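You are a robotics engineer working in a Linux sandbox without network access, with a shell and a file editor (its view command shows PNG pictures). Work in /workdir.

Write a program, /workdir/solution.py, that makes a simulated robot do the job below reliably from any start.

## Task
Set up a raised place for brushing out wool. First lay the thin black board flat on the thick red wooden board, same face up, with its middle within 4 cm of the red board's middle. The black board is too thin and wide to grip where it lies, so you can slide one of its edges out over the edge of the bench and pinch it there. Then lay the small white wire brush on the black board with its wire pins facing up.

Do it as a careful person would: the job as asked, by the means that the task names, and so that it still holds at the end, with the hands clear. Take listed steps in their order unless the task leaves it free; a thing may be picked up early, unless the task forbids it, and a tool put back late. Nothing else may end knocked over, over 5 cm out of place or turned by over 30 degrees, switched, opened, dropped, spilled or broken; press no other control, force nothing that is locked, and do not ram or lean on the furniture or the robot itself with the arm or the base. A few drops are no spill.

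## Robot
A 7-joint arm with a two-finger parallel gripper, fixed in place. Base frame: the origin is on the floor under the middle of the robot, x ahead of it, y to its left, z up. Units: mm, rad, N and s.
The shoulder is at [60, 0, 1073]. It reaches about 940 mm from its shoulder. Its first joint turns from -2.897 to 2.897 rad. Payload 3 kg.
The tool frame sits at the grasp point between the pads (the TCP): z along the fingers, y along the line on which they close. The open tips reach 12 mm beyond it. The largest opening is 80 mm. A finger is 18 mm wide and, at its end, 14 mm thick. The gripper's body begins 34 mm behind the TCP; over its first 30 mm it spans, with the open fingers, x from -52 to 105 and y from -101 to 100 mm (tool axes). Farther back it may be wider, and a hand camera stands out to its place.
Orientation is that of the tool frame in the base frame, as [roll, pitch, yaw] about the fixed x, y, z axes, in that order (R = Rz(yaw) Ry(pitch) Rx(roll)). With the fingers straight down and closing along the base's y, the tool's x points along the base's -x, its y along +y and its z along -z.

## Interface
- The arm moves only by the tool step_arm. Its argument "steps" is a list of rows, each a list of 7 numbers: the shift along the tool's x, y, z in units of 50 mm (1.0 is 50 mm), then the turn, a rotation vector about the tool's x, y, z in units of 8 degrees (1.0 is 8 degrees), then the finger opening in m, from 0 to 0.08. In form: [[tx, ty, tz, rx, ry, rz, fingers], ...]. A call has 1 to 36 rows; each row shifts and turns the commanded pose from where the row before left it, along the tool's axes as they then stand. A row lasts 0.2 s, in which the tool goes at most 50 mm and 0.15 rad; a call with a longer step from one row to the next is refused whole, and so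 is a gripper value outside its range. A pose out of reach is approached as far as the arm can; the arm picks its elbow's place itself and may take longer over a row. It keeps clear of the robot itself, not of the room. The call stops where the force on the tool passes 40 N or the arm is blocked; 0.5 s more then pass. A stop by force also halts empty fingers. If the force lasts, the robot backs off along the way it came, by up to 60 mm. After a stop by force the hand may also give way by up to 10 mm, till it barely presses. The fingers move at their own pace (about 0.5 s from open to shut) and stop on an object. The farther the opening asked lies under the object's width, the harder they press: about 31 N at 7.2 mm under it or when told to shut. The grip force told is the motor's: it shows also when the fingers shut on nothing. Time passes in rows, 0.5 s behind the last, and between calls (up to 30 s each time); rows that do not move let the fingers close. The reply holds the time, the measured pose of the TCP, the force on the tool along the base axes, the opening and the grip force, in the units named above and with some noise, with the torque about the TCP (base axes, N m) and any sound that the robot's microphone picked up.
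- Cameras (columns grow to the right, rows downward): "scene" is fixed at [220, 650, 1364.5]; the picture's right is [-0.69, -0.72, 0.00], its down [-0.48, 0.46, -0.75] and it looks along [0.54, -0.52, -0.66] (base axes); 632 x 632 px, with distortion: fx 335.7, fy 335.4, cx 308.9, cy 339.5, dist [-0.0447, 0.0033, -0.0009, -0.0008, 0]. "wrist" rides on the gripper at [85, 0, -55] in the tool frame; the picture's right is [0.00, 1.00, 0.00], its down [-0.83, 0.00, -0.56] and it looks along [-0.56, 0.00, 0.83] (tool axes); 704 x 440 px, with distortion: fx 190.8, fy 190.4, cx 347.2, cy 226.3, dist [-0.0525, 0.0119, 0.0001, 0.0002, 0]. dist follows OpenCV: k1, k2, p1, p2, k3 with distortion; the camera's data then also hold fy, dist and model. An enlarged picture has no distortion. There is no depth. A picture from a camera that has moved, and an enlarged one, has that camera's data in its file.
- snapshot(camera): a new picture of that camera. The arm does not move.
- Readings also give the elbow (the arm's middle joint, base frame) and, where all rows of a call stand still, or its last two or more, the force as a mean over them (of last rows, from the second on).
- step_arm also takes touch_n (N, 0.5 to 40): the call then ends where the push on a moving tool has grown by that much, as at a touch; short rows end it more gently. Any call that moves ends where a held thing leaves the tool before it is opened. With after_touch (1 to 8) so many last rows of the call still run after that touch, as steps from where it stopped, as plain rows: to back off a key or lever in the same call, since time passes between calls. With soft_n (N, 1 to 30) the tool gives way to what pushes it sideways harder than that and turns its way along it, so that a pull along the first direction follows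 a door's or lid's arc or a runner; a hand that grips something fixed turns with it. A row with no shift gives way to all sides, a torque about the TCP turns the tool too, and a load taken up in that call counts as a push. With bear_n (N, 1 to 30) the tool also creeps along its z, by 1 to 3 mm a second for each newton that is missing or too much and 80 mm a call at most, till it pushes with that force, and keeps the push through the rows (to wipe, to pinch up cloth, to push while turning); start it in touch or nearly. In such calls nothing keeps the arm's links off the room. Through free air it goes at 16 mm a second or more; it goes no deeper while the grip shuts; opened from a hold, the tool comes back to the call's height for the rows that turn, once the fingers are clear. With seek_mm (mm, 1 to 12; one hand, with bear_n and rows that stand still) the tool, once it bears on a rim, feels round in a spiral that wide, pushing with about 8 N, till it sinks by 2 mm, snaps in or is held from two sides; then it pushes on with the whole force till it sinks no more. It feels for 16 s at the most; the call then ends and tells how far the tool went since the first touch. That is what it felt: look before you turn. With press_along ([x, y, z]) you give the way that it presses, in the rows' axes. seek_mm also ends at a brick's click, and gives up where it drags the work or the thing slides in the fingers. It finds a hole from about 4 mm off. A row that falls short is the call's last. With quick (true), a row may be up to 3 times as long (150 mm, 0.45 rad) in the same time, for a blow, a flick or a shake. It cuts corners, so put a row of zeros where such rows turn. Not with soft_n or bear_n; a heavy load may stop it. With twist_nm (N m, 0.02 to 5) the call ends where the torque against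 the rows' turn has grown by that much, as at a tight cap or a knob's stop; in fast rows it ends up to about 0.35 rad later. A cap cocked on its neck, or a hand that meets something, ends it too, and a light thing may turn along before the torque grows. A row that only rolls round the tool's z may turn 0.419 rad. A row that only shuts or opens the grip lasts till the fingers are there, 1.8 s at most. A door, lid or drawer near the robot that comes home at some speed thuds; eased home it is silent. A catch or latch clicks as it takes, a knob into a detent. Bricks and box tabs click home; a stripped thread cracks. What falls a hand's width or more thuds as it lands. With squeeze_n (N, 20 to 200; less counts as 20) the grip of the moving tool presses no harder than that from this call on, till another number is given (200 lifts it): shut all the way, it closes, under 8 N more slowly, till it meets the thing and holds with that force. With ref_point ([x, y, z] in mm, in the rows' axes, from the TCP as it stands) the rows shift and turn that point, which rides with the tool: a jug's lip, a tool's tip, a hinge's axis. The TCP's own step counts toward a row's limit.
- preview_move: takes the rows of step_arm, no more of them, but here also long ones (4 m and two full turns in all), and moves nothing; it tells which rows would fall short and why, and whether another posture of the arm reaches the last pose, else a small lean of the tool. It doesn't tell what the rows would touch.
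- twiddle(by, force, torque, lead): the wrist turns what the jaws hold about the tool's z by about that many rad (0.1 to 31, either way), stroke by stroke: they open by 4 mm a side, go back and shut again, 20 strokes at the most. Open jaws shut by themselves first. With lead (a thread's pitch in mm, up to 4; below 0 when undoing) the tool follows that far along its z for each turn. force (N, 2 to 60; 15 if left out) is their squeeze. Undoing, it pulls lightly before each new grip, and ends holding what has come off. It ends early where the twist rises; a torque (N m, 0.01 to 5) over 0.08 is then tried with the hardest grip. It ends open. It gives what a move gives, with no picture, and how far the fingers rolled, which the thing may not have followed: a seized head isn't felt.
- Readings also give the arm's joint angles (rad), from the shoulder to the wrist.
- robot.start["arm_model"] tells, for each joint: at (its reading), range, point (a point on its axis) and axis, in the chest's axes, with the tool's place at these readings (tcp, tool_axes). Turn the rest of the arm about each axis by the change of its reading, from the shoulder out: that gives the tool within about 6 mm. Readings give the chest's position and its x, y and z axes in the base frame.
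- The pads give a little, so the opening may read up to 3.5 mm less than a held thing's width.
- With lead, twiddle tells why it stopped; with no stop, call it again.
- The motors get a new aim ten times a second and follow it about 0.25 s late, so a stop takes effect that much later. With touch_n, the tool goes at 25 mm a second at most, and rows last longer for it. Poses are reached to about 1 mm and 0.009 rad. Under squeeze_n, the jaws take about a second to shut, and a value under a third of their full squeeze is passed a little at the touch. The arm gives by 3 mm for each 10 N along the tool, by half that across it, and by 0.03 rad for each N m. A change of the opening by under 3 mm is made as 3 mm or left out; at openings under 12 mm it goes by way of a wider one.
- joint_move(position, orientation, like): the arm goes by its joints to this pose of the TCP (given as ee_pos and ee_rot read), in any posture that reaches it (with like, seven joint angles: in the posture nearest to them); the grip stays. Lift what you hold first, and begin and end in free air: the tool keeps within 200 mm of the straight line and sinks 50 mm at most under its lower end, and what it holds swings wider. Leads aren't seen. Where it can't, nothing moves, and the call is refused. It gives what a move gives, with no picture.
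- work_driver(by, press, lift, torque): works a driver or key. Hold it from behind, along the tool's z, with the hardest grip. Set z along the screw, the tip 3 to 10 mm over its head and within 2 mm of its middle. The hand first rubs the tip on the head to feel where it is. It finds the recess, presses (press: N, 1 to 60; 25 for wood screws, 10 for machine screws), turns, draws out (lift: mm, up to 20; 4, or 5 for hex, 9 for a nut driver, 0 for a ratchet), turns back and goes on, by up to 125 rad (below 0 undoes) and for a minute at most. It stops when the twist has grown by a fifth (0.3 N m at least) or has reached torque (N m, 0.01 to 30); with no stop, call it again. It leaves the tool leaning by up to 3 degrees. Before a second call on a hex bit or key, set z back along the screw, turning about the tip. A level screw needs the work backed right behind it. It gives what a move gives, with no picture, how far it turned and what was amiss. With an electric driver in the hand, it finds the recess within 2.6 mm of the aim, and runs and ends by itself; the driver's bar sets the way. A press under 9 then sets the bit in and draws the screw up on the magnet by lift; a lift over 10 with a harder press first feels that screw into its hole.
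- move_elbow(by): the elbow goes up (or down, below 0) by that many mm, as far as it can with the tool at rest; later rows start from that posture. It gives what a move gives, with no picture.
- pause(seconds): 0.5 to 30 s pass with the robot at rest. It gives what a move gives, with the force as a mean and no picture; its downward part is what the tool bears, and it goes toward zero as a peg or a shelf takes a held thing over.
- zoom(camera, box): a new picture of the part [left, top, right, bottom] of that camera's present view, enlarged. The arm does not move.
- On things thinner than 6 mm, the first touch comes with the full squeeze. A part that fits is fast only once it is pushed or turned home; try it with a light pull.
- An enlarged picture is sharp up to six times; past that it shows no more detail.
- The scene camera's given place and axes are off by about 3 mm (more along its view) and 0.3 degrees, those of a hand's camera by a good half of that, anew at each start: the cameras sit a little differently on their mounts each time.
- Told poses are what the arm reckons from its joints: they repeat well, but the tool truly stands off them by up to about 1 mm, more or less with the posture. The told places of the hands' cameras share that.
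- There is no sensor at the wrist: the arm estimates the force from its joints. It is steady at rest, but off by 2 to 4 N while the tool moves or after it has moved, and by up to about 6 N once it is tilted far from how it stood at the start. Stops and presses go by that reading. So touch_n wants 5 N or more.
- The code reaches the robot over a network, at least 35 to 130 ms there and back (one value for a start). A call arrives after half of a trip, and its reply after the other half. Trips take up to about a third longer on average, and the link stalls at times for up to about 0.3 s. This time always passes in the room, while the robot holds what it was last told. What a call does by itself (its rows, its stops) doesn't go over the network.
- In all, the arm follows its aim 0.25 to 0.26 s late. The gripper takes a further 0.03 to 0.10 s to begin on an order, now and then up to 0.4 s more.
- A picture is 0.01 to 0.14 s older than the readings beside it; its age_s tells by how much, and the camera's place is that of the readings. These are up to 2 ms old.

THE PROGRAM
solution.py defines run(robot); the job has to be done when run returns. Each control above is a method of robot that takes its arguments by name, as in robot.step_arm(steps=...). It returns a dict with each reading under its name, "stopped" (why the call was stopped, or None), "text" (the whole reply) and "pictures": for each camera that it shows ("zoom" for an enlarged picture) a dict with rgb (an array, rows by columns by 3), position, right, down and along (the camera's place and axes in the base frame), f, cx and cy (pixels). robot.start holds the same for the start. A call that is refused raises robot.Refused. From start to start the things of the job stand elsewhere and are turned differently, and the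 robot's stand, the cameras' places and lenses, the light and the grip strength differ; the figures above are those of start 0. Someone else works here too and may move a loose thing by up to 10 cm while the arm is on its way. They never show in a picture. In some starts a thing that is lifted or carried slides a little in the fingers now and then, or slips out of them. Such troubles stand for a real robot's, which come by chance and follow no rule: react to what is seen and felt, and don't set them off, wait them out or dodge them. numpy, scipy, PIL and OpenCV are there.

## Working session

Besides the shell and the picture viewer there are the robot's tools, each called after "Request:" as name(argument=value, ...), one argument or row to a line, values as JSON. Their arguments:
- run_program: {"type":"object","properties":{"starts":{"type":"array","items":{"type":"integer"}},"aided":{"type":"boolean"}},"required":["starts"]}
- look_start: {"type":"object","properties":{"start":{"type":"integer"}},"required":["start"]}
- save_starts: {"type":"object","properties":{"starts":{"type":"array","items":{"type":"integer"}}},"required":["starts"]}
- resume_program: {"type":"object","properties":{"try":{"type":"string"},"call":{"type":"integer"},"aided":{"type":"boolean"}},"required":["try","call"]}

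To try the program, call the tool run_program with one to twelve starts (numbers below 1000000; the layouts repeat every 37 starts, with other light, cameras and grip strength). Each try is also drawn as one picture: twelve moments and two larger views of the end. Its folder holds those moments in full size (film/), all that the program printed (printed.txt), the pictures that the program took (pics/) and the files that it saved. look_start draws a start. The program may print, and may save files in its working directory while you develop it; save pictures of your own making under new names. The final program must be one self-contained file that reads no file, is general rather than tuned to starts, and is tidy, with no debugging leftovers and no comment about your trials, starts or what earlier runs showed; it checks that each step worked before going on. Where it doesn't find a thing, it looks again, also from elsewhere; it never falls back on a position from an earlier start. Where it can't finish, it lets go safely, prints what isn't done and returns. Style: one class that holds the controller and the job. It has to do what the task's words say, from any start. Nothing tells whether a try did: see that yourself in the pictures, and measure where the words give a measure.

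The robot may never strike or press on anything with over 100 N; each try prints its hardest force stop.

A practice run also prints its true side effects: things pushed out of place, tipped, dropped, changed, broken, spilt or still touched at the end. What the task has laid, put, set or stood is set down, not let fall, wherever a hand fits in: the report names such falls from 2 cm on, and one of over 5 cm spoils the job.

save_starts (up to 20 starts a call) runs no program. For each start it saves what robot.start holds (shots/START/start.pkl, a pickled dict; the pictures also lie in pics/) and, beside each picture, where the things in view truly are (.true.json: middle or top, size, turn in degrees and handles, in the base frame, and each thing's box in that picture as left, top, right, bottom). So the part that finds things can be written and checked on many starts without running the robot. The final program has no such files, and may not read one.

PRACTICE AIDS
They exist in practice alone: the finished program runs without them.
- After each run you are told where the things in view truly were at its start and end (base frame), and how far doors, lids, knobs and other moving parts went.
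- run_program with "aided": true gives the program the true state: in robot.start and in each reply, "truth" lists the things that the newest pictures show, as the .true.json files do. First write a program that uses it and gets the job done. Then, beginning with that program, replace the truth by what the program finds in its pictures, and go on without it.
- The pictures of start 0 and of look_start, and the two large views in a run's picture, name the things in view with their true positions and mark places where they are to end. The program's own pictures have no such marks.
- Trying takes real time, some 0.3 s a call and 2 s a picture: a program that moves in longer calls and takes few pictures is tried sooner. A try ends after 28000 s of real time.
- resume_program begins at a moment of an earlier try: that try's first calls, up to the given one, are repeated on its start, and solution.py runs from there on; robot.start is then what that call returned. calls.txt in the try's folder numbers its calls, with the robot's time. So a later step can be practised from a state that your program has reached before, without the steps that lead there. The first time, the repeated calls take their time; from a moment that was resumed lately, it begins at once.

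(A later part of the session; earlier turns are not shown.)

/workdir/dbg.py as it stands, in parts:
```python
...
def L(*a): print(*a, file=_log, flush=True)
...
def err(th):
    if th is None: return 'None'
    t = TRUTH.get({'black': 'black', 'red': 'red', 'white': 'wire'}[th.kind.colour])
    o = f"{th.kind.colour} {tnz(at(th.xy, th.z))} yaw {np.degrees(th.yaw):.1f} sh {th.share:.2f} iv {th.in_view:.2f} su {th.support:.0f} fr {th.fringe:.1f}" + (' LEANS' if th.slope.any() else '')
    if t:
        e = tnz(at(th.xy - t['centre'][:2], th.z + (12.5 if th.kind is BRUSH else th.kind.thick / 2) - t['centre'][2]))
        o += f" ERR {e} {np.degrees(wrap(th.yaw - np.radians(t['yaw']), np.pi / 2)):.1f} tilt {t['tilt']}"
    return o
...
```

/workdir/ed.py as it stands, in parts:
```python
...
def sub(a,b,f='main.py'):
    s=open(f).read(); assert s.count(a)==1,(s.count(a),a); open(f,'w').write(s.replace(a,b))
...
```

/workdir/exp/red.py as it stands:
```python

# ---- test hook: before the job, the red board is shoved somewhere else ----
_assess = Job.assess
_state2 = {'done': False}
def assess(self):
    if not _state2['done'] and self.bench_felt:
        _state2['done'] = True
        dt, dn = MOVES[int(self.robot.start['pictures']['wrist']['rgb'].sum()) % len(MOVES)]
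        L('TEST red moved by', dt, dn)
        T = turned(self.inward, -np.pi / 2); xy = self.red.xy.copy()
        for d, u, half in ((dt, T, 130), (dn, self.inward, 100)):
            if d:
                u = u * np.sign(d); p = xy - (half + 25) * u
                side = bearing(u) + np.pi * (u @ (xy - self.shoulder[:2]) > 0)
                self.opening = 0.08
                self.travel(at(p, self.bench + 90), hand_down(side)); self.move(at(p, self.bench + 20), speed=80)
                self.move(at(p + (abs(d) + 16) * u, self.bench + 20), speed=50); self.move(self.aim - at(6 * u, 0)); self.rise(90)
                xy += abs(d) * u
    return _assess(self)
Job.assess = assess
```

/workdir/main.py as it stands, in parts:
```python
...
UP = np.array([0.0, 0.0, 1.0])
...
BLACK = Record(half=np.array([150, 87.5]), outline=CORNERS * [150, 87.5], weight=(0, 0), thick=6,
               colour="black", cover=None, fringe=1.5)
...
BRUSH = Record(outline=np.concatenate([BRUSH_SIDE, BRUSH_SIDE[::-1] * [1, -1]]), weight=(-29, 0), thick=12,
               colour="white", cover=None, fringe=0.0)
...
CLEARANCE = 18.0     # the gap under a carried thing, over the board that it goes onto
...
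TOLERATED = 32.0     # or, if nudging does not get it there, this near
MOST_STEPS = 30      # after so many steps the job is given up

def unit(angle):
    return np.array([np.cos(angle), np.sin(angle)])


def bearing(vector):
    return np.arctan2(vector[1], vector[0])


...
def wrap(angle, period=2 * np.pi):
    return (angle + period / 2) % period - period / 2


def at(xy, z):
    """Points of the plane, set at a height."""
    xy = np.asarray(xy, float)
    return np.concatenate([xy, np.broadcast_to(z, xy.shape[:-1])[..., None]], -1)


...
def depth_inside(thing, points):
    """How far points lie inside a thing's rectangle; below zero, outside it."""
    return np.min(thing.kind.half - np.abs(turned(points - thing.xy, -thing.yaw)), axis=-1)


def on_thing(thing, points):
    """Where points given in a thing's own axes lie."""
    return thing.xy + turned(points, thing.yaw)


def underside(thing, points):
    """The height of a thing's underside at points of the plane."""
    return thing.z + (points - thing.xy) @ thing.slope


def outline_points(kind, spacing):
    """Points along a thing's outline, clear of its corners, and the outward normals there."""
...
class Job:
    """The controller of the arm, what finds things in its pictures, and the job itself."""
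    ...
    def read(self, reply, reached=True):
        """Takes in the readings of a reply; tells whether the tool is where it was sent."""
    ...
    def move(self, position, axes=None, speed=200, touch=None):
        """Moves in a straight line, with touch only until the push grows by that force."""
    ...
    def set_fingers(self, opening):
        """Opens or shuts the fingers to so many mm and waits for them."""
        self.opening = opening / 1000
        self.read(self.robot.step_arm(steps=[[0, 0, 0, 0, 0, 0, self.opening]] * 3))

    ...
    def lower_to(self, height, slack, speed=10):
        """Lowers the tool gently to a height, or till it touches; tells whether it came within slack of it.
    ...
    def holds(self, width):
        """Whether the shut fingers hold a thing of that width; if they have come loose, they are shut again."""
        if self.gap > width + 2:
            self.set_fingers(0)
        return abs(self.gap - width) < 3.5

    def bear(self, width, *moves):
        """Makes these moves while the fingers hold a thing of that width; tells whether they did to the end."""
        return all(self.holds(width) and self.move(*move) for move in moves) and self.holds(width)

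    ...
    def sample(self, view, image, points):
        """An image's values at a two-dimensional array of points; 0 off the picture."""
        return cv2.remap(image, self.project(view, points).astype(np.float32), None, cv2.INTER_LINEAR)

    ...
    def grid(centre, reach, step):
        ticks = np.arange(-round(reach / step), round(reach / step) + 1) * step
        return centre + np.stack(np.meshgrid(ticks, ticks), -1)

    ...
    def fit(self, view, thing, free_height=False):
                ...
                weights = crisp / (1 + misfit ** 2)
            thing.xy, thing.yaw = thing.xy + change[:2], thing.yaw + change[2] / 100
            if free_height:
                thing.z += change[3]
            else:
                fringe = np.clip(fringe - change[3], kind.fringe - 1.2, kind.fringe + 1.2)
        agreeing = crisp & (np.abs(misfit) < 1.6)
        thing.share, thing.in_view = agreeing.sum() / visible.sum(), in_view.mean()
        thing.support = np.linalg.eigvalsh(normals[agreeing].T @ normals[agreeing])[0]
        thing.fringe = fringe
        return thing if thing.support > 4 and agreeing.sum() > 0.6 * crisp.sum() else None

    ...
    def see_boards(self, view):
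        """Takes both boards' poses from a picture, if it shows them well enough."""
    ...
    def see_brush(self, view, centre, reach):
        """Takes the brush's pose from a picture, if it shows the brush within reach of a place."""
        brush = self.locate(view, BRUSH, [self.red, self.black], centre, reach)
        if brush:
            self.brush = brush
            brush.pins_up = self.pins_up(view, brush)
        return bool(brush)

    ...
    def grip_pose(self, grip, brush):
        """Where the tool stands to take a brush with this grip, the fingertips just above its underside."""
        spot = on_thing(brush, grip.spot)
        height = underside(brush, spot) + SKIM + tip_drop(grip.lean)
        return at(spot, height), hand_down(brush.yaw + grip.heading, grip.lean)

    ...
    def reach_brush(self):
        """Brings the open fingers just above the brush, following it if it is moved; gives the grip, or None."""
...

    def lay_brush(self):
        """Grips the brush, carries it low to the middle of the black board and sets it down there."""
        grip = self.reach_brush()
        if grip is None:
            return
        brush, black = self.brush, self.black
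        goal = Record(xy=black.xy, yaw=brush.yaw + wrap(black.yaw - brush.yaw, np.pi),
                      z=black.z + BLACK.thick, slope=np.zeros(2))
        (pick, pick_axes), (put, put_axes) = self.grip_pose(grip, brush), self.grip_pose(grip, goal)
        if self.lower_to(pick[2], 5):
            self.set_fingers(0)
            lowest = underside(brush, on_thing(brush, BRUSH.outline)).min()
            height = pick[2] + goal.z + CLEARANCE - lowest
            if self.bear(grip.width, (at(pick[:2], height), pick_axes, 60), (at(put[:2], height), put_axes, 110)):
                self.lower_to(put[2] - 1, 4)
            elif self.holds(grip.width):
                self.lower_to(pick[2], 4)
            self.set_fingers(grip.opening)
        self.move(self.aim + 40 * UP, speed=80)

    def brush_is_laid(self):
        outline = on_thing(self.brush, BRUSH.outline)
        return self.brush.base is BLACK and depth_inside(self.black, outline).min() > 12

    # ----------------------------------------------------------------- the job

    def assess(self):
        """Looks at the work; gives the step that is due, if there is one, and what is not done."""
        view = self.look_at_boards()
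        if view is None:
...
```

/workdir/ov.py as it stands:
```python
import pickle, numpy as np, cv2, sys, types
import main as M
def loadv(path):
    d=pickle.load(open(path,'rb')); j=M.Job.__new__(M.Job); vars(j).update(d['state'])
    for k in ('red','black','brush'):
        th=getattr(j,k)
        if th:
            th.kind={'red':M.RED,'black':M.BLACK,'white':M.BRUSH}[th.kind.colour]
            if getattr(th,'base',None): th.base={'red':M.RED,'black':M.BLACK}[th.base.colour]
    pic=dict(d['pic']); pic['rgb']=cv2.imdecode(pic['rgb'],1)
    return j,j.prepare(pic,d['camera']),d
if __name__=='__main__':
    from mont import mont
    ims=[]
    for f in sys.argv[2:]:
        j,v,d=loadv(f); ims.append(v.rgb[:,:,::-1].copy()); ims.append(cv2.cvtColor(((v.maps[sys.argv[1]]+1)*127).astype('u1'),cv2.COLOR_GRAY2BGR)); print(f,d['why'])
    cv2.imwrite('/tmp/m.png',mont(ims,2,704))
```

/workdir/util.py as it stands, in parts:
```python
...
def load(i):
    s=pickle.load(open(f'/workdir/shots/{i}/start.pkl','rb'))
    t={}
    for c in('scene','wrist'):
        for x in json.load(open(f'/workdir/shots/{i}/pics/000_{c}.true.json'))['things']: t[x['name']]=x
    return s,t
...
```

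```bash
cd /workdir && cp main.py main_v7.py && cat ed.py && python3 - <<'E'
s=open('main.py').read()
old=s[s.index("    def lay_brush(self):"):s.index("    def brush_is_laid(self):")]
new='''    def lay_brush(self):
        """Grips the brush, carries it low to the middle of the black board and sets it down there.

        If its rim may lie under the board's overhang, it is drawn clear before it is lifted.
        """
        grip = self.reach_brush()
        if grip is None:
            return
        brush, black = self.brush, self.black
        goal = Record(xy=black.xy, yaw=brush.yaw + wrap(black.yaw - brush.yaw, np.pi),
                      z=black.z + BLACK.thick, slope=np.zeros(2))
        (pick, pick_axes), (put, put_axes) = self.grip_pose(grip, brush), self.grip_pose(grip, goal)
        outline = on_thing(brush, outline_points(BRUSH, 10)[0])
        height = pick[2] + goal.z + CLEARANCE - underside(brush, outline).min()
        clear, moves = pick[:2], []
        if brush.base is None and -12 < depth_inside(black, outline).max() < 25:
            clear = clear + 30 * unit(bearing(brush.xy - black.xy))
            moves.append((at(clear, pick[2] + 2), pick_axes, 40))
        moves += [(at(clear, height), pick_axes, 60), (at(put[:2], height), put_axes, 110)]
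        if self.lower_to(pick[2], 5):
            self.set_fingers(0)
            if self.bear(grip.width, *moves):
                self.lower_to(put[2] - 1, 4)
            elif self.holds(grip.width):
                self.lower_to(pick[2], 4)
            self.set_fingers(grip.opening)
        self.move(self.aim + 40 * UP, speed=80)

'''
s=s.replace(old,new).replace("MOST_STEPS = 30 ","MOST_STEPS = 24 ")
open('main.py','w').write(s)
E
(cat main.py dbg.py exp/red.py; echo "MOVES=[(0,95)]") > solution.py
```

```text
import re
def sub(a,b,f='main.py'):
    s=open(f).read(); assert s.count(a)==1,(s.count(a),a); open(f,'w').write(s.replace(a,b))
def meth(name,new,f='main.py'):
    s=open(f).read()
    m=re.search(r'(    @staticmethod\n)?    def '+name+r'\(.*?(?=\n    def |\n    @staticmethod|\n    # -----|\n\ndef )',s,re.S); assert m,name
    open(f,'w').write(s[:m.start()]+new.strip('\n')+'\n'+s[m.end():] if new else s[:m.start()]+s[m.end()+1:])
```

Request:
run_program(
  starts=[9],
  aided=true,
)

```text
start 9: the program ran to its end; ended at 143 s after 80 calls; force stops 0; side effects: red board was pushed out of place; screwdriver was pushed out of place; picture: runs/024_start9/film.png
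truly, at the start (base frame, mm): black sorting board middle [665.0, 99.0, 803.0], turned -45.0 degrees; red wooden board middle [459.0, 347.0, 809.0], turned 45.0 degrees; wire slicker brush middle [774.0, 329.0, 812.0], turned 45.0 degrees
truly, at the end (base frame, mm): black sorting board middle [528.0, 416.0, 821.0], turned -48.0 degrees; red wooden board middle [528.0, 413.0, 809.0], turned 45.0 degrees; wire slicker brush middle [525.0, 418.0, 837.0], turned 43.0 degrees; cross-tip screwdriver middle [546.0, 587.0, 813.0], turned -12.0 degrees; thin gap gauge middle [562.0, 592.0, 807.0], turned -41.0 degrees; hand brush middle [597.0, 711.0, 839.0], turned -39.0 degrees; wool scale tare button middle [353.0, 705.0, 819.0], slid to -0.0 (shut 0.0, open 2.0); wool scale middle [367.0, 806.0, 809.0], turned -41.0 degrees
truly, parts that move: tool drawer slides from 0 (shut) to 300 (open) mm: 0 at the start, 0 to 0 on the way, 0 at the end; wool scale tare button slides from 0 (shut) to 2 (open) mm: -0 at the start, -0 to -0 on the way, -0 at the end; small drum turns from 0 (shut) to 360 (open) degrees: 0 at the start, 0 to 0 on the way, 0 at the end; pulley side front block screw turns from 0 (shut) to 360 (open) degrees: -0 at the start, -0 to -0 on the way, -0 at the end; card drawer slides from 0 (shut) to 300 (open) mm: 0 at the start, 0 to 0 on the way, 0 at the end; pulley side bearing block slides from -2 (shut) to 4 (open) mm: 0.1 at the start, 0.1 to 0.1 on the way, 0.1 at the end; large drum turns from 0 (shut) to 360 (open) degrees: 0 at the start, 0 to 0 on the way, 0 at the end; fibre guard slides from 0 (shut) to 8 (open) mm: 0 at the start, 0 to 0 on the way, 0 at the end
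Done.
```

```bash
cd /workdir && cat > exp/bdrop.py <<'E'

# ---- test hook: the brush is let go part of the way ----
_bear = Job.bear
_state = {'n': 0}
def bear(self, width, *moves):
    if width > 20 and _state['n'] < len(SHARES):
        shares = np.roll(SHARES, int(self.robot.start['pictures']['wrist']['rgb'].sum()) % len(SHARES))
        if _state['n'] < DROPS:
            share = shares[_state['n']]; _state['n'] += 1
            L('TEST drop at', share)
            for m in moves[:-1]: self.move(*m)
            goal = moves[-1]
            rows = self.rows(goal[0], goal[1], goal[2])
            k = int(round(share * len(rows)))
            rows = rows[:k + 2]
            for r in rows[max(0, k - 1):]: r[6] = min(0.08, width / 1000 + 0.008)
            self.read(self.robot.step_arm(steps=rows), reached=False)
            self.set_fingers(0)
            return False
    return _bear(self, width, *moves)
Job.bear = bear
E
(cat main.py dbg.py exp/bdrop.py; echo "SHARES=[0.2,0.3,0.37,0.44,0.5,0.58,0.25]; DROPS=2") > solution.py
cat > bb.sh <<'E'
for d in runs/$1_*; do echo == $d; grep -E "TEST|^> (ce|lay|pu|sl|ca)|BRUSH|BLACK|left the|limit" $d/log.txt | awk '/lay_brush/{p=1} p' | sed 's/np.float64//g; s/  */ /g; s/white //; s/black //; s/ iv [0-9.]* su [0-9]* fr [-0-9.]*//' | cut -c1-110 | uniq | head -n ${2:-30}; done
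E
```

```text
(no output)
```

Request:
run_program(
  starts=[1,3,5,6,7,8],
  aided=true,
)

```text
start 1: the program ran to its end; ended at 144 s after 91 calls; force stops 0; side effects: none; picture: runs/025_start1/film.png
truly, at the start (base frame, mm): black sorting board middle [559.0, 134.0, 803.0], turned -45.0 degrees; red wooden board middle [354.0, 382.0, 809.0], turned 45.0 degrees; wire slicker brush middle [668.0, 364.0, 812.0], turned 45.0 degrees; cross-tip screwdriver middle [409.0, 565.0, 813.0], turned -41.0 degrees; wool scale tare button middle [247.0, 740.0, 819.0], slid to -0.0 (shut 0.0, open 2.0); thin gap gauge middle [447.0, 617.0, 807.0], turned -48.0 degrees; tool drawer middle [311.0, 509.0, 695.0], slid to 0.0 (shut 0.0, open 300.0)
truly, at the end (base frame, mm): black sorting board middle [354.0, 381.0, 821.0], turned -45.0 degrees; red wooden board middle [354.0, 382.0, 809.0], turned 45.0 degrees; wire slicker brush middle [355.0, 381.0, 837.0], turned 42.0 degrees; cross-tip screwdriver middle [409.0, 565.0, 813.0], turned -41.0 degrees; thin gap gauge middle [447.0, 617.0, 807.0], turned -48.0 degrees; tool drawer middle [311.0, 509.0, 695.0], slid to 0.0 (shut 0.0, open 300.0); hand brush middle [492.0, 746.0, 839.0], turned -39.0 degrees; wool scale tare button middle [247.0, 740.0, 819.0], slid to -0.0 (shut 0.0, open 2.0)
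truly, parts that move: wool scale tare button slides from 0 (shut) to 2 (open) mm: -0 at the start, -0 to -0 on the way, -0 at the end; tool drawer slides from 0 (shut) to 300 (open) mm: 0 at the start, 0 to 0 on the way, 0 at the end; card drawer slides from 0 (shut) to 300 (open) mm: 0 at the start, 0 to 0 on the way, 0 at the end; small drum turns from 0 (shut) to 360 (open) degrees: 0 at the start, 0 to 0 on the way, 0 at the end; wing drawer slides from 0 (shut) to 300 (open) mm: 0 at the start, 0 to 0 on the way, 0 at the end; pulley side bearing block slides from -2 (shut) to 4 (open) mm: 0.1 at the start, 0.1 to 0.1 on the way, 0.1 at the end; pulley side rear cap screw turns from 0 (shut) to 360 (open) degrees: -0 at the start, -0 to -0 on the way, -0 at the end; pulley side front block screw turns from 0 (shut) to 360 (open) degrees: -0 at the start, -0 to -0 on the way, -0 at the end
Done.

start 3: the program ran to its end; ended at 152 s after 93 calls; force stops 0; side effects: none; picture: runs/025_start3/film.png
truly, at the start (base frame, mm): black sorting board middle [665.0, 170.0, 803.0], turned -45.0 degrees; red wooden board middle [459.0, 417.0, 809.0], turned 45.0 degrees; wire slicker brush middle [774.0, 400.0, 812.0], turned 45.0 degrees; cross-tip screwdriver middle [515.0, 600.0, 813.0], turned -41.0 degrees
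truly, at the end (base frame, mm): black sorting board middle [457.0, 417.0, 821.0], turned -45.0 degrees; red wooden board middle [459.0, 417.0, 809.0], turned 45.0 degrees; wire slicker brush middle [455.0, 417.0, 837.0], turned 44.0 degrees; cross-tip screwdriver middle [515.0, 600.0, 813.0], turned -41.0 degrees; thin gap gauge middle [553.0, 653.0, 807.0], turned -48.0 degrees; tool drawer middle [417.0, 545.0, 695.0], slid to 0.0 (shut 0.0, open 300.0); hand brush middle [597.0, 781.0, 839.0], turned -39.0 degrees; wool scale tare button middle [352.0, 776.0, 819.0], slid to -0.0 (shut 0.0, open 2.0)
truly, parts that move: tool drawer slides from 0 (shut) to 300 (open) mm: 0 at the start, 0 to 0 on the way, 0 at the end; wool scale tare button slides from 0 (shut) to 2 (open) mm: -0 at the start, -0 to -0 on the way, -0 at the end; card drawer slides from 0 (shut) to 300 (open) mm: 0 at the start, 0 to 0 on the way, 0 at the end; small drum turns from 0 (shut) to 360 (open) degrees: 0 at the start, 0 to 0 on the way, 0 at the end; wing drawer slides from 0 (shut) to 300 (open) mm: 0 at the start, 0 to 0 on the way, 0 at the end; pulley side rear cap screw turns from 0 (shut) to 360 (open) degrees: -0 at the start, -0 to -0 on the way, -0 at the end; pulley side front block screw turns from 0 (shut) to 360 (open) degrees: -0 at the start, -0 to -0 on the way, -0 at the end; pulley side bearing block slides from -2 (shut) to 4 (open) mm: 0.1 at the start, 0.1 to 0.1 on the way, 0.1 at the end
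Done.

start 5: the program ran to its end; ended at 162 s after 94 calls; force stops 0; side effects: none; picture: runs/025_start5/film.png
truly, at the start (base frame, mm): black sorting board middle [629.0, 64.0, 803.0], turned -45.0 degrees; red wooden board middle [424.0, 311.0, 809.0], turned 45.0 degrees; wire slicker brush middle [739.0, 293.0, 812.0], turned 45.0 degrees
truly, at the end (base frame, mm): black sorting board middle [426.0, 313.0, 821.0], turned -45.0 degrees; red wooden board middle [424.0, 311.0, 809.0], turned 45.0 degrees; wire slicker brush middle [432.0, 313.0, 837.0], turned 45.0 degrees; cross-tip screwdriver middle [480.0, 494.0, 813.0], turned -41.0 degrees; thin gap gauge middle [518.0, 547.0, 807.0], turned -48.0 degrees; hand brush middle [562.0, 675.0, 839.0], turned -39.0 degrees; wool scale tare button middle [317.0, 670.0, 819.0], slid to -0.0 (shut 0.0, open 2.0)
truly, parts that move: tool drawer slides from 0 (shut) to 300 (open) mm: 0 at the start, 0 to 0 on the way, 0 at the end; wool scale tare button slides from 0 (shut) to 2 (open) mm: -0 at the start, -0 to -0 on the way, -0 at the end; pulley side front cap screw turns from 0 (shut) to 360 (open) degrees: -0 at the start, -0 to -0 on the way, -0 at the end; pulley side rear cap screw turns from 0 (shut) to 360 (open) degrees: -0 at the start, -0 to -0 on the way, -0 at the end; small drum turns from 0 (shut) to 360 (open) degrees: 0 at the start, 0 to 0 on the way, 0 at the end; pulley side front block screw turns from 0 (shut) to 360 (open) degrees: -0 at the start, -0 to -0 on the way, -0 at the end; card drawer slides from 0 (shut) to 300 (open) mm: 0 at the start, 0 to 0 on the way, 0 at the end; pulley side bearing block slides from -2 (shut) to 4 (open) mm: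 0.1 at the start, 0.1 to 0.1 on the way, 0.1 at the end
Done.

start 6: the program ran to its end; ended at 165 s after 100 calls; force stops 0; side effects: none; picture: runs/025_start6/film.png
truly, at the start (base frame, mm): black sorting board middle [488.0, 134.0, 803.0], turned -45.0 degrees; red wooden board middle [283.0, 382.0, 809.0], turned 45.0 degrees; wire slicker brush middle [598.0, 364.0, 812.0], turned 45.0 degrees
truly, at the end (base frame, mm): black sorting board middle [275.0, 377.0, 821.0], turned -47.0 degrees; red wooden board middle [283.0, 382.0, 809.0], turned 45.0 degrees; wire slicker brush middle [276.0, 379.0, 837.0], turned 42.0 degrees; cross-tip screwdriver middle [344.0, 571.0, 813.0], turned -35.0 degrees; thin gap gauge middle [377.0, 617.0, 807.0], turned -48.0 degrees; hand brush middle [421.0, 746.0, 839.0], turned -39.0 degrees; wool scale tare button middle [176.0, 740.0, 819.0], slid to -0.0 (shut 0.0, open 2.0)
truly, parts that move: wool scale tare button slides from 0 (shut) to 2 (open) mm: -0 at the start, -0 to -0 on the way, -0 at the end; small drum turns from 0 (shut) to 360 (open) degrees: 0 at the start, 0 to 0 on the way, 0 at the end; tool drawer slides from 0 (shut) to 300 (open) mm: 0 at the start, 0 to 0 on the way, 0 at the end; card drawer slides from 0 (shut) to 300 (open) mm: 0 at the start, 0 to 0 on the way, 0 at the end; pulley side bearing block slides from -2 (shut) to 4 (open) mm: 0.1 at the start, 0.1 to 0.1 on the way, 0.1 at the end; pulley side front block screw turns from 0 (shut) to 360 (open) degrees: -0 at the start, -0 to -0 on the way, -0 at the end
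Done.

start 7: the program ran to its end; ended at 151 s after 88 calls; force stops 0; side effects: none; picture: runs/025_start7/film.png
truly, at the start (base frame, mm): black sorting board middle [559.0, 205.0, 803.0], turned -45.0 degrees; red wooden board middle [353.0, 453.0, 809.0], turned 45.0 degrees; wire slicker brush middle [668.0, 435.0, 812.0], turned 45.0 degrees
truly, at the end (base frame, mm): black sorting board middle [353.0, 453.0, 821.0], turned -45.0 degrees; red wooden board middle [353.0, 453.0, 809.0], turned 45.0 degrees; wire slicker brush middle [355.0, 455.0, 837.0], turned 46.0 degrees; cross-tip screwdriver middle [415.0, 644.0, 813.0], turned -34.0 degrees; thin gap gauge middle [447.0, 688.0, 807.0], turned -48.0 degrees; hand brush middle [491.0, 817.0, 839.0], turned -39.0 degrees; wool scale tare button middle [246.0, 811.0, 819.0], slid to -0.0 (shut 0.0, open 2.0)
truly, parts that move: tool drawer slides from 0 (shut) to 300 (open) mm: 0 at the start, 0 to 0 on the way, 0 at the end; wool scale tare button slides from 0 (shut) to 2 (open) mm: -0 at the start, -0 to -0 on the way, -0 at the end; small drum turns from 0 (shut) to 360 (open) degrees: 0 at the start, 0 to 0 on the way, 0 at the end; card drawer slides from 0 (shut) to 300 (open) mm: 0 at the start, 0 to 0 on the way, 0 at the end; pulley side bearing block slides from -2 (shut) to 4 (open) mm: 0.1 at the start, 0.1 to 0.1 on the way, 0.1 at the end; pulley side front block screw turns from 0 (shut) to 360 (open) degrees: -0 at the start, -0 to -0 on the way, -0 at the end
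Done.

start 8: the program ran to its end; ended at 152 s after 86 calls; force stops 0; side effects: none; picture: runs/025_start8/film.png
truly, at the start (base frame, mm): black sorting board middle [629.0, 134.0, 803.0], turned -45.0 degrees; red wooden board middle [424.0, 382.0, 809.0], turned 45.0 degrees; wire slicker brush middle [739.0, 364.0, 812.0], turned 45.0 degrees; card drawer middle [736.0, 156.0, 695.0], slid to 0.0 (shut 0.0, open 300.0)
truly, at the end (base frame, mm): black sorting board middle [423.0, 381.0, 821.0], turned -45.0 degrees; red wooden board middle [424.0, 382.0, 809.0], turned 45.0 degrees; wire slicker brush middle [415.0, 387.0, 837.0], turned 46.0 degrees; cross-tip screwdriver middle [482.0, 567.0, 813.0], turned -39.0 degrees; thin gap gauge middle [518.0, 617.0, 807.0], turned -48.0 degrees; tool drawer middle [382.0, 509.0, 695.0], slid to 0.0 (shut 0.0, open 300.0); hand brush middle [562.0, 746.0, 839.0], turned -39.0 degrees; wool scale tare button middle [317.0, 740.0, 819.0], slid to -0.0 (shut 0.0, open 2.0)
truly, parts that move: card drawer slides from 0 (shut) to 300 (open) mm: 0 at the start, 0 to 0 on the way, 0 at the end; tool drawer slides from 0 (shut) to 300 (open) mm: 0 at the start, 0 to 0 on the way, 0 at the end; wool scale tare button slides from 0 (shut) to 2 (open) mm: -0 at the start, -0 to -0 on the way, -0 at the end; small drum turns from 0 (shut) to 360 (open) degrees: 0 at the start, 0 to 0 on the way, 0 at the end; wing drawer slides from 0 (shut) to 300 (open) mm: 0 at the start, 0 to 0 on the way, 0 at the end; pulley side bearing block slides from -2 (shut) to 4 (open) mm: 0.1 at the start, 0.1 to 0.1 on the way, 0.1 at the end; pulley side front block screw turns from 0 (shut) to 360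 (open) degrees: -0 at the start, -0 to -0 on the way, -0 at the end
Done.
```

```bash
cd /workdir && for s in 6 7 8; do echo == $s; grep -E "TEST|^> (ce|lay|pu|sl|ca)|BRUSH|BLACK|left the|limit|choose_grip" runs/025_start$s/log.txt | awk '/lay_brush/{p=1} p' | sed 's/np.float64//g; s/  */ /g; s/white //; s/black //; s/ iv [0-9.]* su [0-9]* fr [-0-9.]*//' | cut -c1-110 | uniq | head -n 24; done; python3 - <<'E'
import pickle,glob,sys
sys.path.insert(0,'.')
import numpy as np
for s in (6,7,8):
    last=None
    for f in sorted(glob.glob(f'runs/025_start{s}/view*.pkl')):
        d=pickle.load(open(f,'rb')); t=d['truth'].get('cross-tip')
        if t and t['centre']!=last: print(s,f[-10:],d['why'],t['centre'],t['yaw'],t.get('size')); last=t['centre']
E
```

```text
== 6
> lay_brush
 < choose_grip {'spot': [(-4.0), 0], 'heading': 3.14, 'lean': 0.0, 'width': 30.0, 'opening': 54.0, 'merit': 2.
 BRUSH [165.4 681.9 800.5] yaw 315.1 sh 0.97 ERR [-0. 1.7 1. ] 0.1 tilt 0 True
TEST drop at 0.44
 BLACK [-72.2 461.1 818.5] yaw 132.9 sh 0.96 ERR [-0.1 0. 0.5] -0.1 tilt 0 miss 9.0
 BRUSH [ 64.9 590.7 813.5] yaw 313.9 sh 0.92 LEANS ERR [ 0.6 -1.2 0. ] -0.1 tilt 14 True
> lay_brush
 < choose_grip {'spot': [-54.5, (-31.0)], 'heading': 1.57, 'lean': 0.0, 'width': 60.5, 'opening': 80.0, 'merit
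 BRUSH [ 65.5 592.5 813.2] yaw 314.1 sh 1.00 LEANS ERR [ 1.2 0.6 -0.3] 0.1 tilt 14 True
TEST drop at 0.5
 BLACK [-72.2 460.9 818.5] yaw 132.9 sh 0.96 ERR [-0.1 -0.2 0.5] -0.1 tilt 0 miss 11.7
 BRUSH [ 15.7 592. 814.1] yaw 314.8 sh 0.86 LEANS ERR [ 0.2 -2. 1.6] -0.2 tilt 14 True
> lay_brush
 < choose_grip {'spot': [(20.0), 0], 'heading': 3.14, 'lean': 0.0, 'width': 28.8, 'opening': 54.0, 'merit': -1
 BRUSH [ 15.7 595.1 813.6] yaw 315.2 sh 0.97 LEANS ERR [0.2 1.1 1.1] 0.2 tilt 14 True
 BLACK [-72.2 460.9 818.5] yaw 132.9 sh 0.99 ERR [-0.1 -0.2 0.5] -0.1 tilt 0 miss 9.0
 BRUSH [-72.1 462.2 824.5] yaw 312.2 sh 1.00 ERR [ 0.7 -0.9 0. ] 0.2 tilt 0 True
== 7
> lay_brush
 < choose_grip {'spot': [(-4.0), 0], 'heading': 3.14, 'lean': 0.0, 'width': 30.0, 'opening': 54.0, 'merit': 2.
 BRUSH [166.6 780.8 800.2] yaw 314.9 sh 0.99 ERR [1.9 0.9 0.7] -0.1 tilt 0 True
TEST drop at 0.58
 BLACK [-68.6 570.2 818.2] yaw 134.6 sh 0.92 ERR [2.1 0.3 0.2] -0.4 tilt 0 miss 1.1
 BRUSH [ 20.5 681.4 817.2] yaw 307.7 sh 0.83 LEANS ERR [ 2.1 -3.1 1.7] -0.3 tilt 17 True
> lay_brush
 < choose_grip {'spot': [-54.5, (-31.0)], 'heading': 1.57, 'lean': 0.0, 'width': 60.5, 'opening': 80.0, 'merit
 BRUSH [ 20.8 683.7 816.6] yaw 308.9 sh 1.00 LEANS ERR [ 2.4 -0.7 1.1] 0.9 tilt 17 True
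TEST drop at 0.25
 BLACK [-68.8 570. 818.2] yaw 134.6 sh 0.97 ERR [1.9 0.1 0.2] -0.4 tilt 0 miss 0.9
 BRUSH [ 23.2 702.4 813.1] yaw 314.8 sh 0.79 LEANS ERR [ 2.7 -5.4 4.6] -3.2 tilt 15 True
> lay_brush
 < choose_grip {'spot': [-54.5, (-31.0)], 'heading': 1.57, 'lean': 0.0, 'width': 60.5, 'opening': 80.0, 'merit
 BRUSH [ 22.8 708.1 812. ] yaw 317.7 sh 0.90 LEANS ERR [2.3 0.3 3.5] -0.3 tilt 15 True
 BLACK [-68.7 570.4 818.2] yaw 134.7 sh 0.99 ERR [2. 0.5 0.2] -0.3 tilt 0 miss 1.0
 BRUSH [-67.8 572.3 824.2] yaw 315.9 sh 0.99 ERR [ 2.9 -0.4 -0.3] -0.1 tilt 0 True
== 8
> lay_brush
 < choose_grip {'spot': [(-4.0), 0], 'heading': 3.14, 'lean': 0.0, 'width': 30.0, 'opening': 54.0, 'merit': 2.
 BRUSH [263.3 782.1 800.6] yaw 314.9 sh 1.00 ERR [-1.8 2.1 1.1] -0.1 tilt 0 True
TEST drop at 0.37
 BLACK [ 27.8 567.8 818.6] yaw 134.9 sh 0.90 ERR [-1.9 -0.7 0.6] -0.1 tilt 0 miss 1.9
 BRUSH [154.2 694. 814.4] yaw 315.5 sh 0.66 LEANS ERR [ 0.7 -5.3 4.9] -4.5 tilt 17 True
> lay_brush
 < choose_grip {'spot': [-54.5, (-31.0)], 'heading': 1.57, 'lean': 0.0, 'width': 60.5, 'opening': 80.0, 'merit
 BRUSH [153.2 702.4 812.7] yaw 319.5 sh 0.92 LEANS ERR [-0.2 3.1 3.2] -0.5 tilt 17 True
TEST drop at 0.44
 BLACK [ 28.9 568.2 818.6] yaw 134.6 sh 0.90 ERR [-0.8 -0.3 0.6] -0.4 tilt 0 miss 1.1
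 BRUSH [124.3 710.1 810.6] yaw 336.8 sh 0.80 LEANS ERR [ 0.5 -0.5 1.1] -0.2 tilt 17 True
> lay_brush
 < choose_grip {'spot': [-54.5, (-31.0)], 'heading': 1.57, 'lean': 0.0, 'width': 60.5, 'opening': 80.0, 'merit
 BRUSH [124.9 713.5 810. ] yaw 335.5 sh 1.00 LEANS ERR [1.2 2.8 0.5] -1.5 tilt 17 True
 BLACK [ 28.7 568.3 818.6] yaw 134.7 sh 0.96 ERR [-1. -0.2 0.6] -0.3 tilt 0 miss 1.0
 BRUSH [ 19.2 565.9 824.6] yaw 315.9 sh 0.87 ERR [-0.6 -1.2 0.1] -0.1 tilt 0 True
6 view02.pkl survey [338.0, 565.0, 813.0] -41.0 [230.0, 31.0, 27.0]
6 view18.pkl look_at_boards [339.0, 565.0, 813.0] -41.0 [230.0, 31.0, 27.0]
6 view21.pkl look_at_boards [344.0, 571.0, 813.0] -35.0 [230.0, 31.0, 27.0]
7 view02.pkl survey [409.0, 636.0, 813.0] -41.0 [230.0, 31.0, 27.0]
7 view15.pkl look_at_boards [412.0, 639.0, 813.0] -38.0 [230.0, 31.0, 27.0]
7 view18.pkl look_at_boards [415.0, 644.0, 813.0] -34.0 [230.0, 31.0, 27.0]
8 view02.pkl survey [480.0, 565.0, 813.0] -41.0 [230.0, 31.0, 27.0]
8 view18.pkl look_at_boards [482.0, 567.0, 813.0] -39.0 [230.0, 31.0, 27.0]
```

```bash
cd /workdir && cat ev2.py | head -40
```

```text
import glob, sys, numpy as np, cv2, pickle
import main as M
from ov import loadv
from multiprocessing import Pool
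cv2.setNumThreads(1)
def one(f):
    j,v,d=loadv(f); t=d['truth']; why=d['why']; out=[]
    def rec(tag,th,t):
        if not th: out.append((tag,f,None)); return
        h=12.5 if th.kind is M.BRUSH else 3
        out.append((tag,f,np.linalg.norm(th.xy-t['centre'][:2]),th.z+h-t['centre'][2],np.degrees(M.wrap(th.yaw-np.radians(t['yaw']),np.pi/2)),th.share,th.leans,t['tilt']))
    if why=='look_at_boards':
        ok=j.see_boards(v); rec('black',ok and j.black,t['black'])
        if ok and j.black.base and j.see_brush(v,v.position[:2],450): rec('brush-b',j.brush,t['wire'])
    elif why=='look_for_brush':
        rec('brush',j.see_brush(v,v.position[:2],450) and j.brush,t['wire'])
    elif why=='reach_brush' and np.linalg.norm(j.brush.xy-t['wire']['centre'][:2])<20:
        pos,ax=j.position,j.axes
        if pos[2]-M.underside(j.brush,pos[:2])>60: rec('hover-hi',j.locate(v,M.BRUSH,[j.red,j.black],j.brush.xy,150),t['wire'])
        else: rec('hover-lo',j.refit(v,j.brush,[j.red,j.black]),t['wire'])
    return out
if __name__=='__main__':
    files=[f for a in sys.argv[1:] for f in sorted(glob.glob('runs/'+a+'/view*.pkl'))]
    with Pool() as p: res=sum(p.map(one,files,4),[])
    for r in res:
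        if r[2] is None: print(r[0],r[1][5:],'NONE')
        elif r[2]>7 or abs(r[3])>5 or abs(r[4])>3 or r[6]!=(r[7]>2): print(r[0],r[1][5:],'e%.0f z%.0f yaw%.1f sh%.2f leans %s tilt %s'%r[2:])
    print(len(res))
```

```bash
cd /workdir && cat > pins.py <<'E'
import glob, sys, numpy as np, cv2
import main as M
from ov import loadv
from multiprocessing import Pool
cv2.setNumThreads(1)
def one(f):
    j,v,d=loadv(f); why=d['why']
    ok=False
    if why=='look_at_boards': ok=j.see_boards(v) and j.black.base and j.see_brush(v,v.position[:2],450)
    elif why in('look_for_brush','reach_brush'): ok=j.see_brush(v,v.position[:2],450)
    if not ok: return None
    b=j.brush
    def br(m,r,h):
        p=M.on_thing(b,j.grid(np.array(m),r,2.0)); return np.median(j.sample(v,v.value,M.at(p,M.underside(b,p)+h)))
    return br([M.HEAD_MIDDLE,0],14,20)/br([15,0],6,12),why,f[5:]
if __name__=='__main__':
    files=[f for a in sys.argv[1:] for f in sorted(glob.glob('runs/'+a+'/view*.pkl'))]
    with Pool() as p: res=[r for r in p.map(one,files,4) if r]
    for why in ('look_at_boards','look_for_brush','reach_brush'):
        r=sorted(x for x in res if x[1]==why); print(why,len(r),np.percentile([x[0] for x in r],[0,50,90,100]).round(2),[(round(float(x[0]),2),x[2]) for x in r[-3:]])
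E
time python3 pins.py '01[0-7]_*' '02[2-5]_*'
```

```text
look_at_boards 116 [0.25 0.37 0.54 0.6 ] [(0.57, '023_start9/view56.pkl'), (0.57, '023_start9/view17.pkl'), (0.6, '023_start9/view21.pkl')]
look_for_brush 79 [0.32 0.43 0.49 0.63] [(0.56, '022_start0/view09.pkl'), (0.6, '010_start0/view09.pkl'), (0.63, '012_start59/view09.pkl')]
reach_brush 225 [0.13 0.28 0.51 0.63] [(0.6, '015_start9/view14.pkl'), (0.61, '012_start59/view12.pkl'), (0.63, '010_start0/view16.pkl')]
real	1m57.832s
user	3m45.969s
sys	0m6.540s
```

```bash
cd /workdir && python3 - <<'E'
from ed import sub
sub('''        thing.support = np.linalg.eigvalsh(normals[agreeing].T @ normals[agreeing])[0]
        thing.fringe = fringe
        return thing if thing.support > 4 and''','''        support = np.linalg.eigvalsh(normals[agreeing].T @ normals[agreeing])[0]
        return thing if support > 4 and''')
sub(" su {th.support:.0f} fr {th.fringe:.1f}","",'dbg.py')
E
python3 -m pyflakes main.py 2>&1 | head; awk 'length>120{print FILENAME": "FNR}' main.py; python3 - <<'E'
import re,ast
s=open('/workdir/main.py').read()
names=set(re.findall(r'def (\w+)',s))|set(re.findall(r'\b([A-Z][A-Z_]{2,})\b',s))|set(re.findall(r'self\.(\w+)',s))
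print([n for n in names if len(re.findall(r'\b'+n+r'\b',s))<2])
E
cp main.py solution.py
```

```text
python3.13: No module named pyflakes
['run', 'TM_CCORR', 'INTER_LINEAR', '__init__']
```

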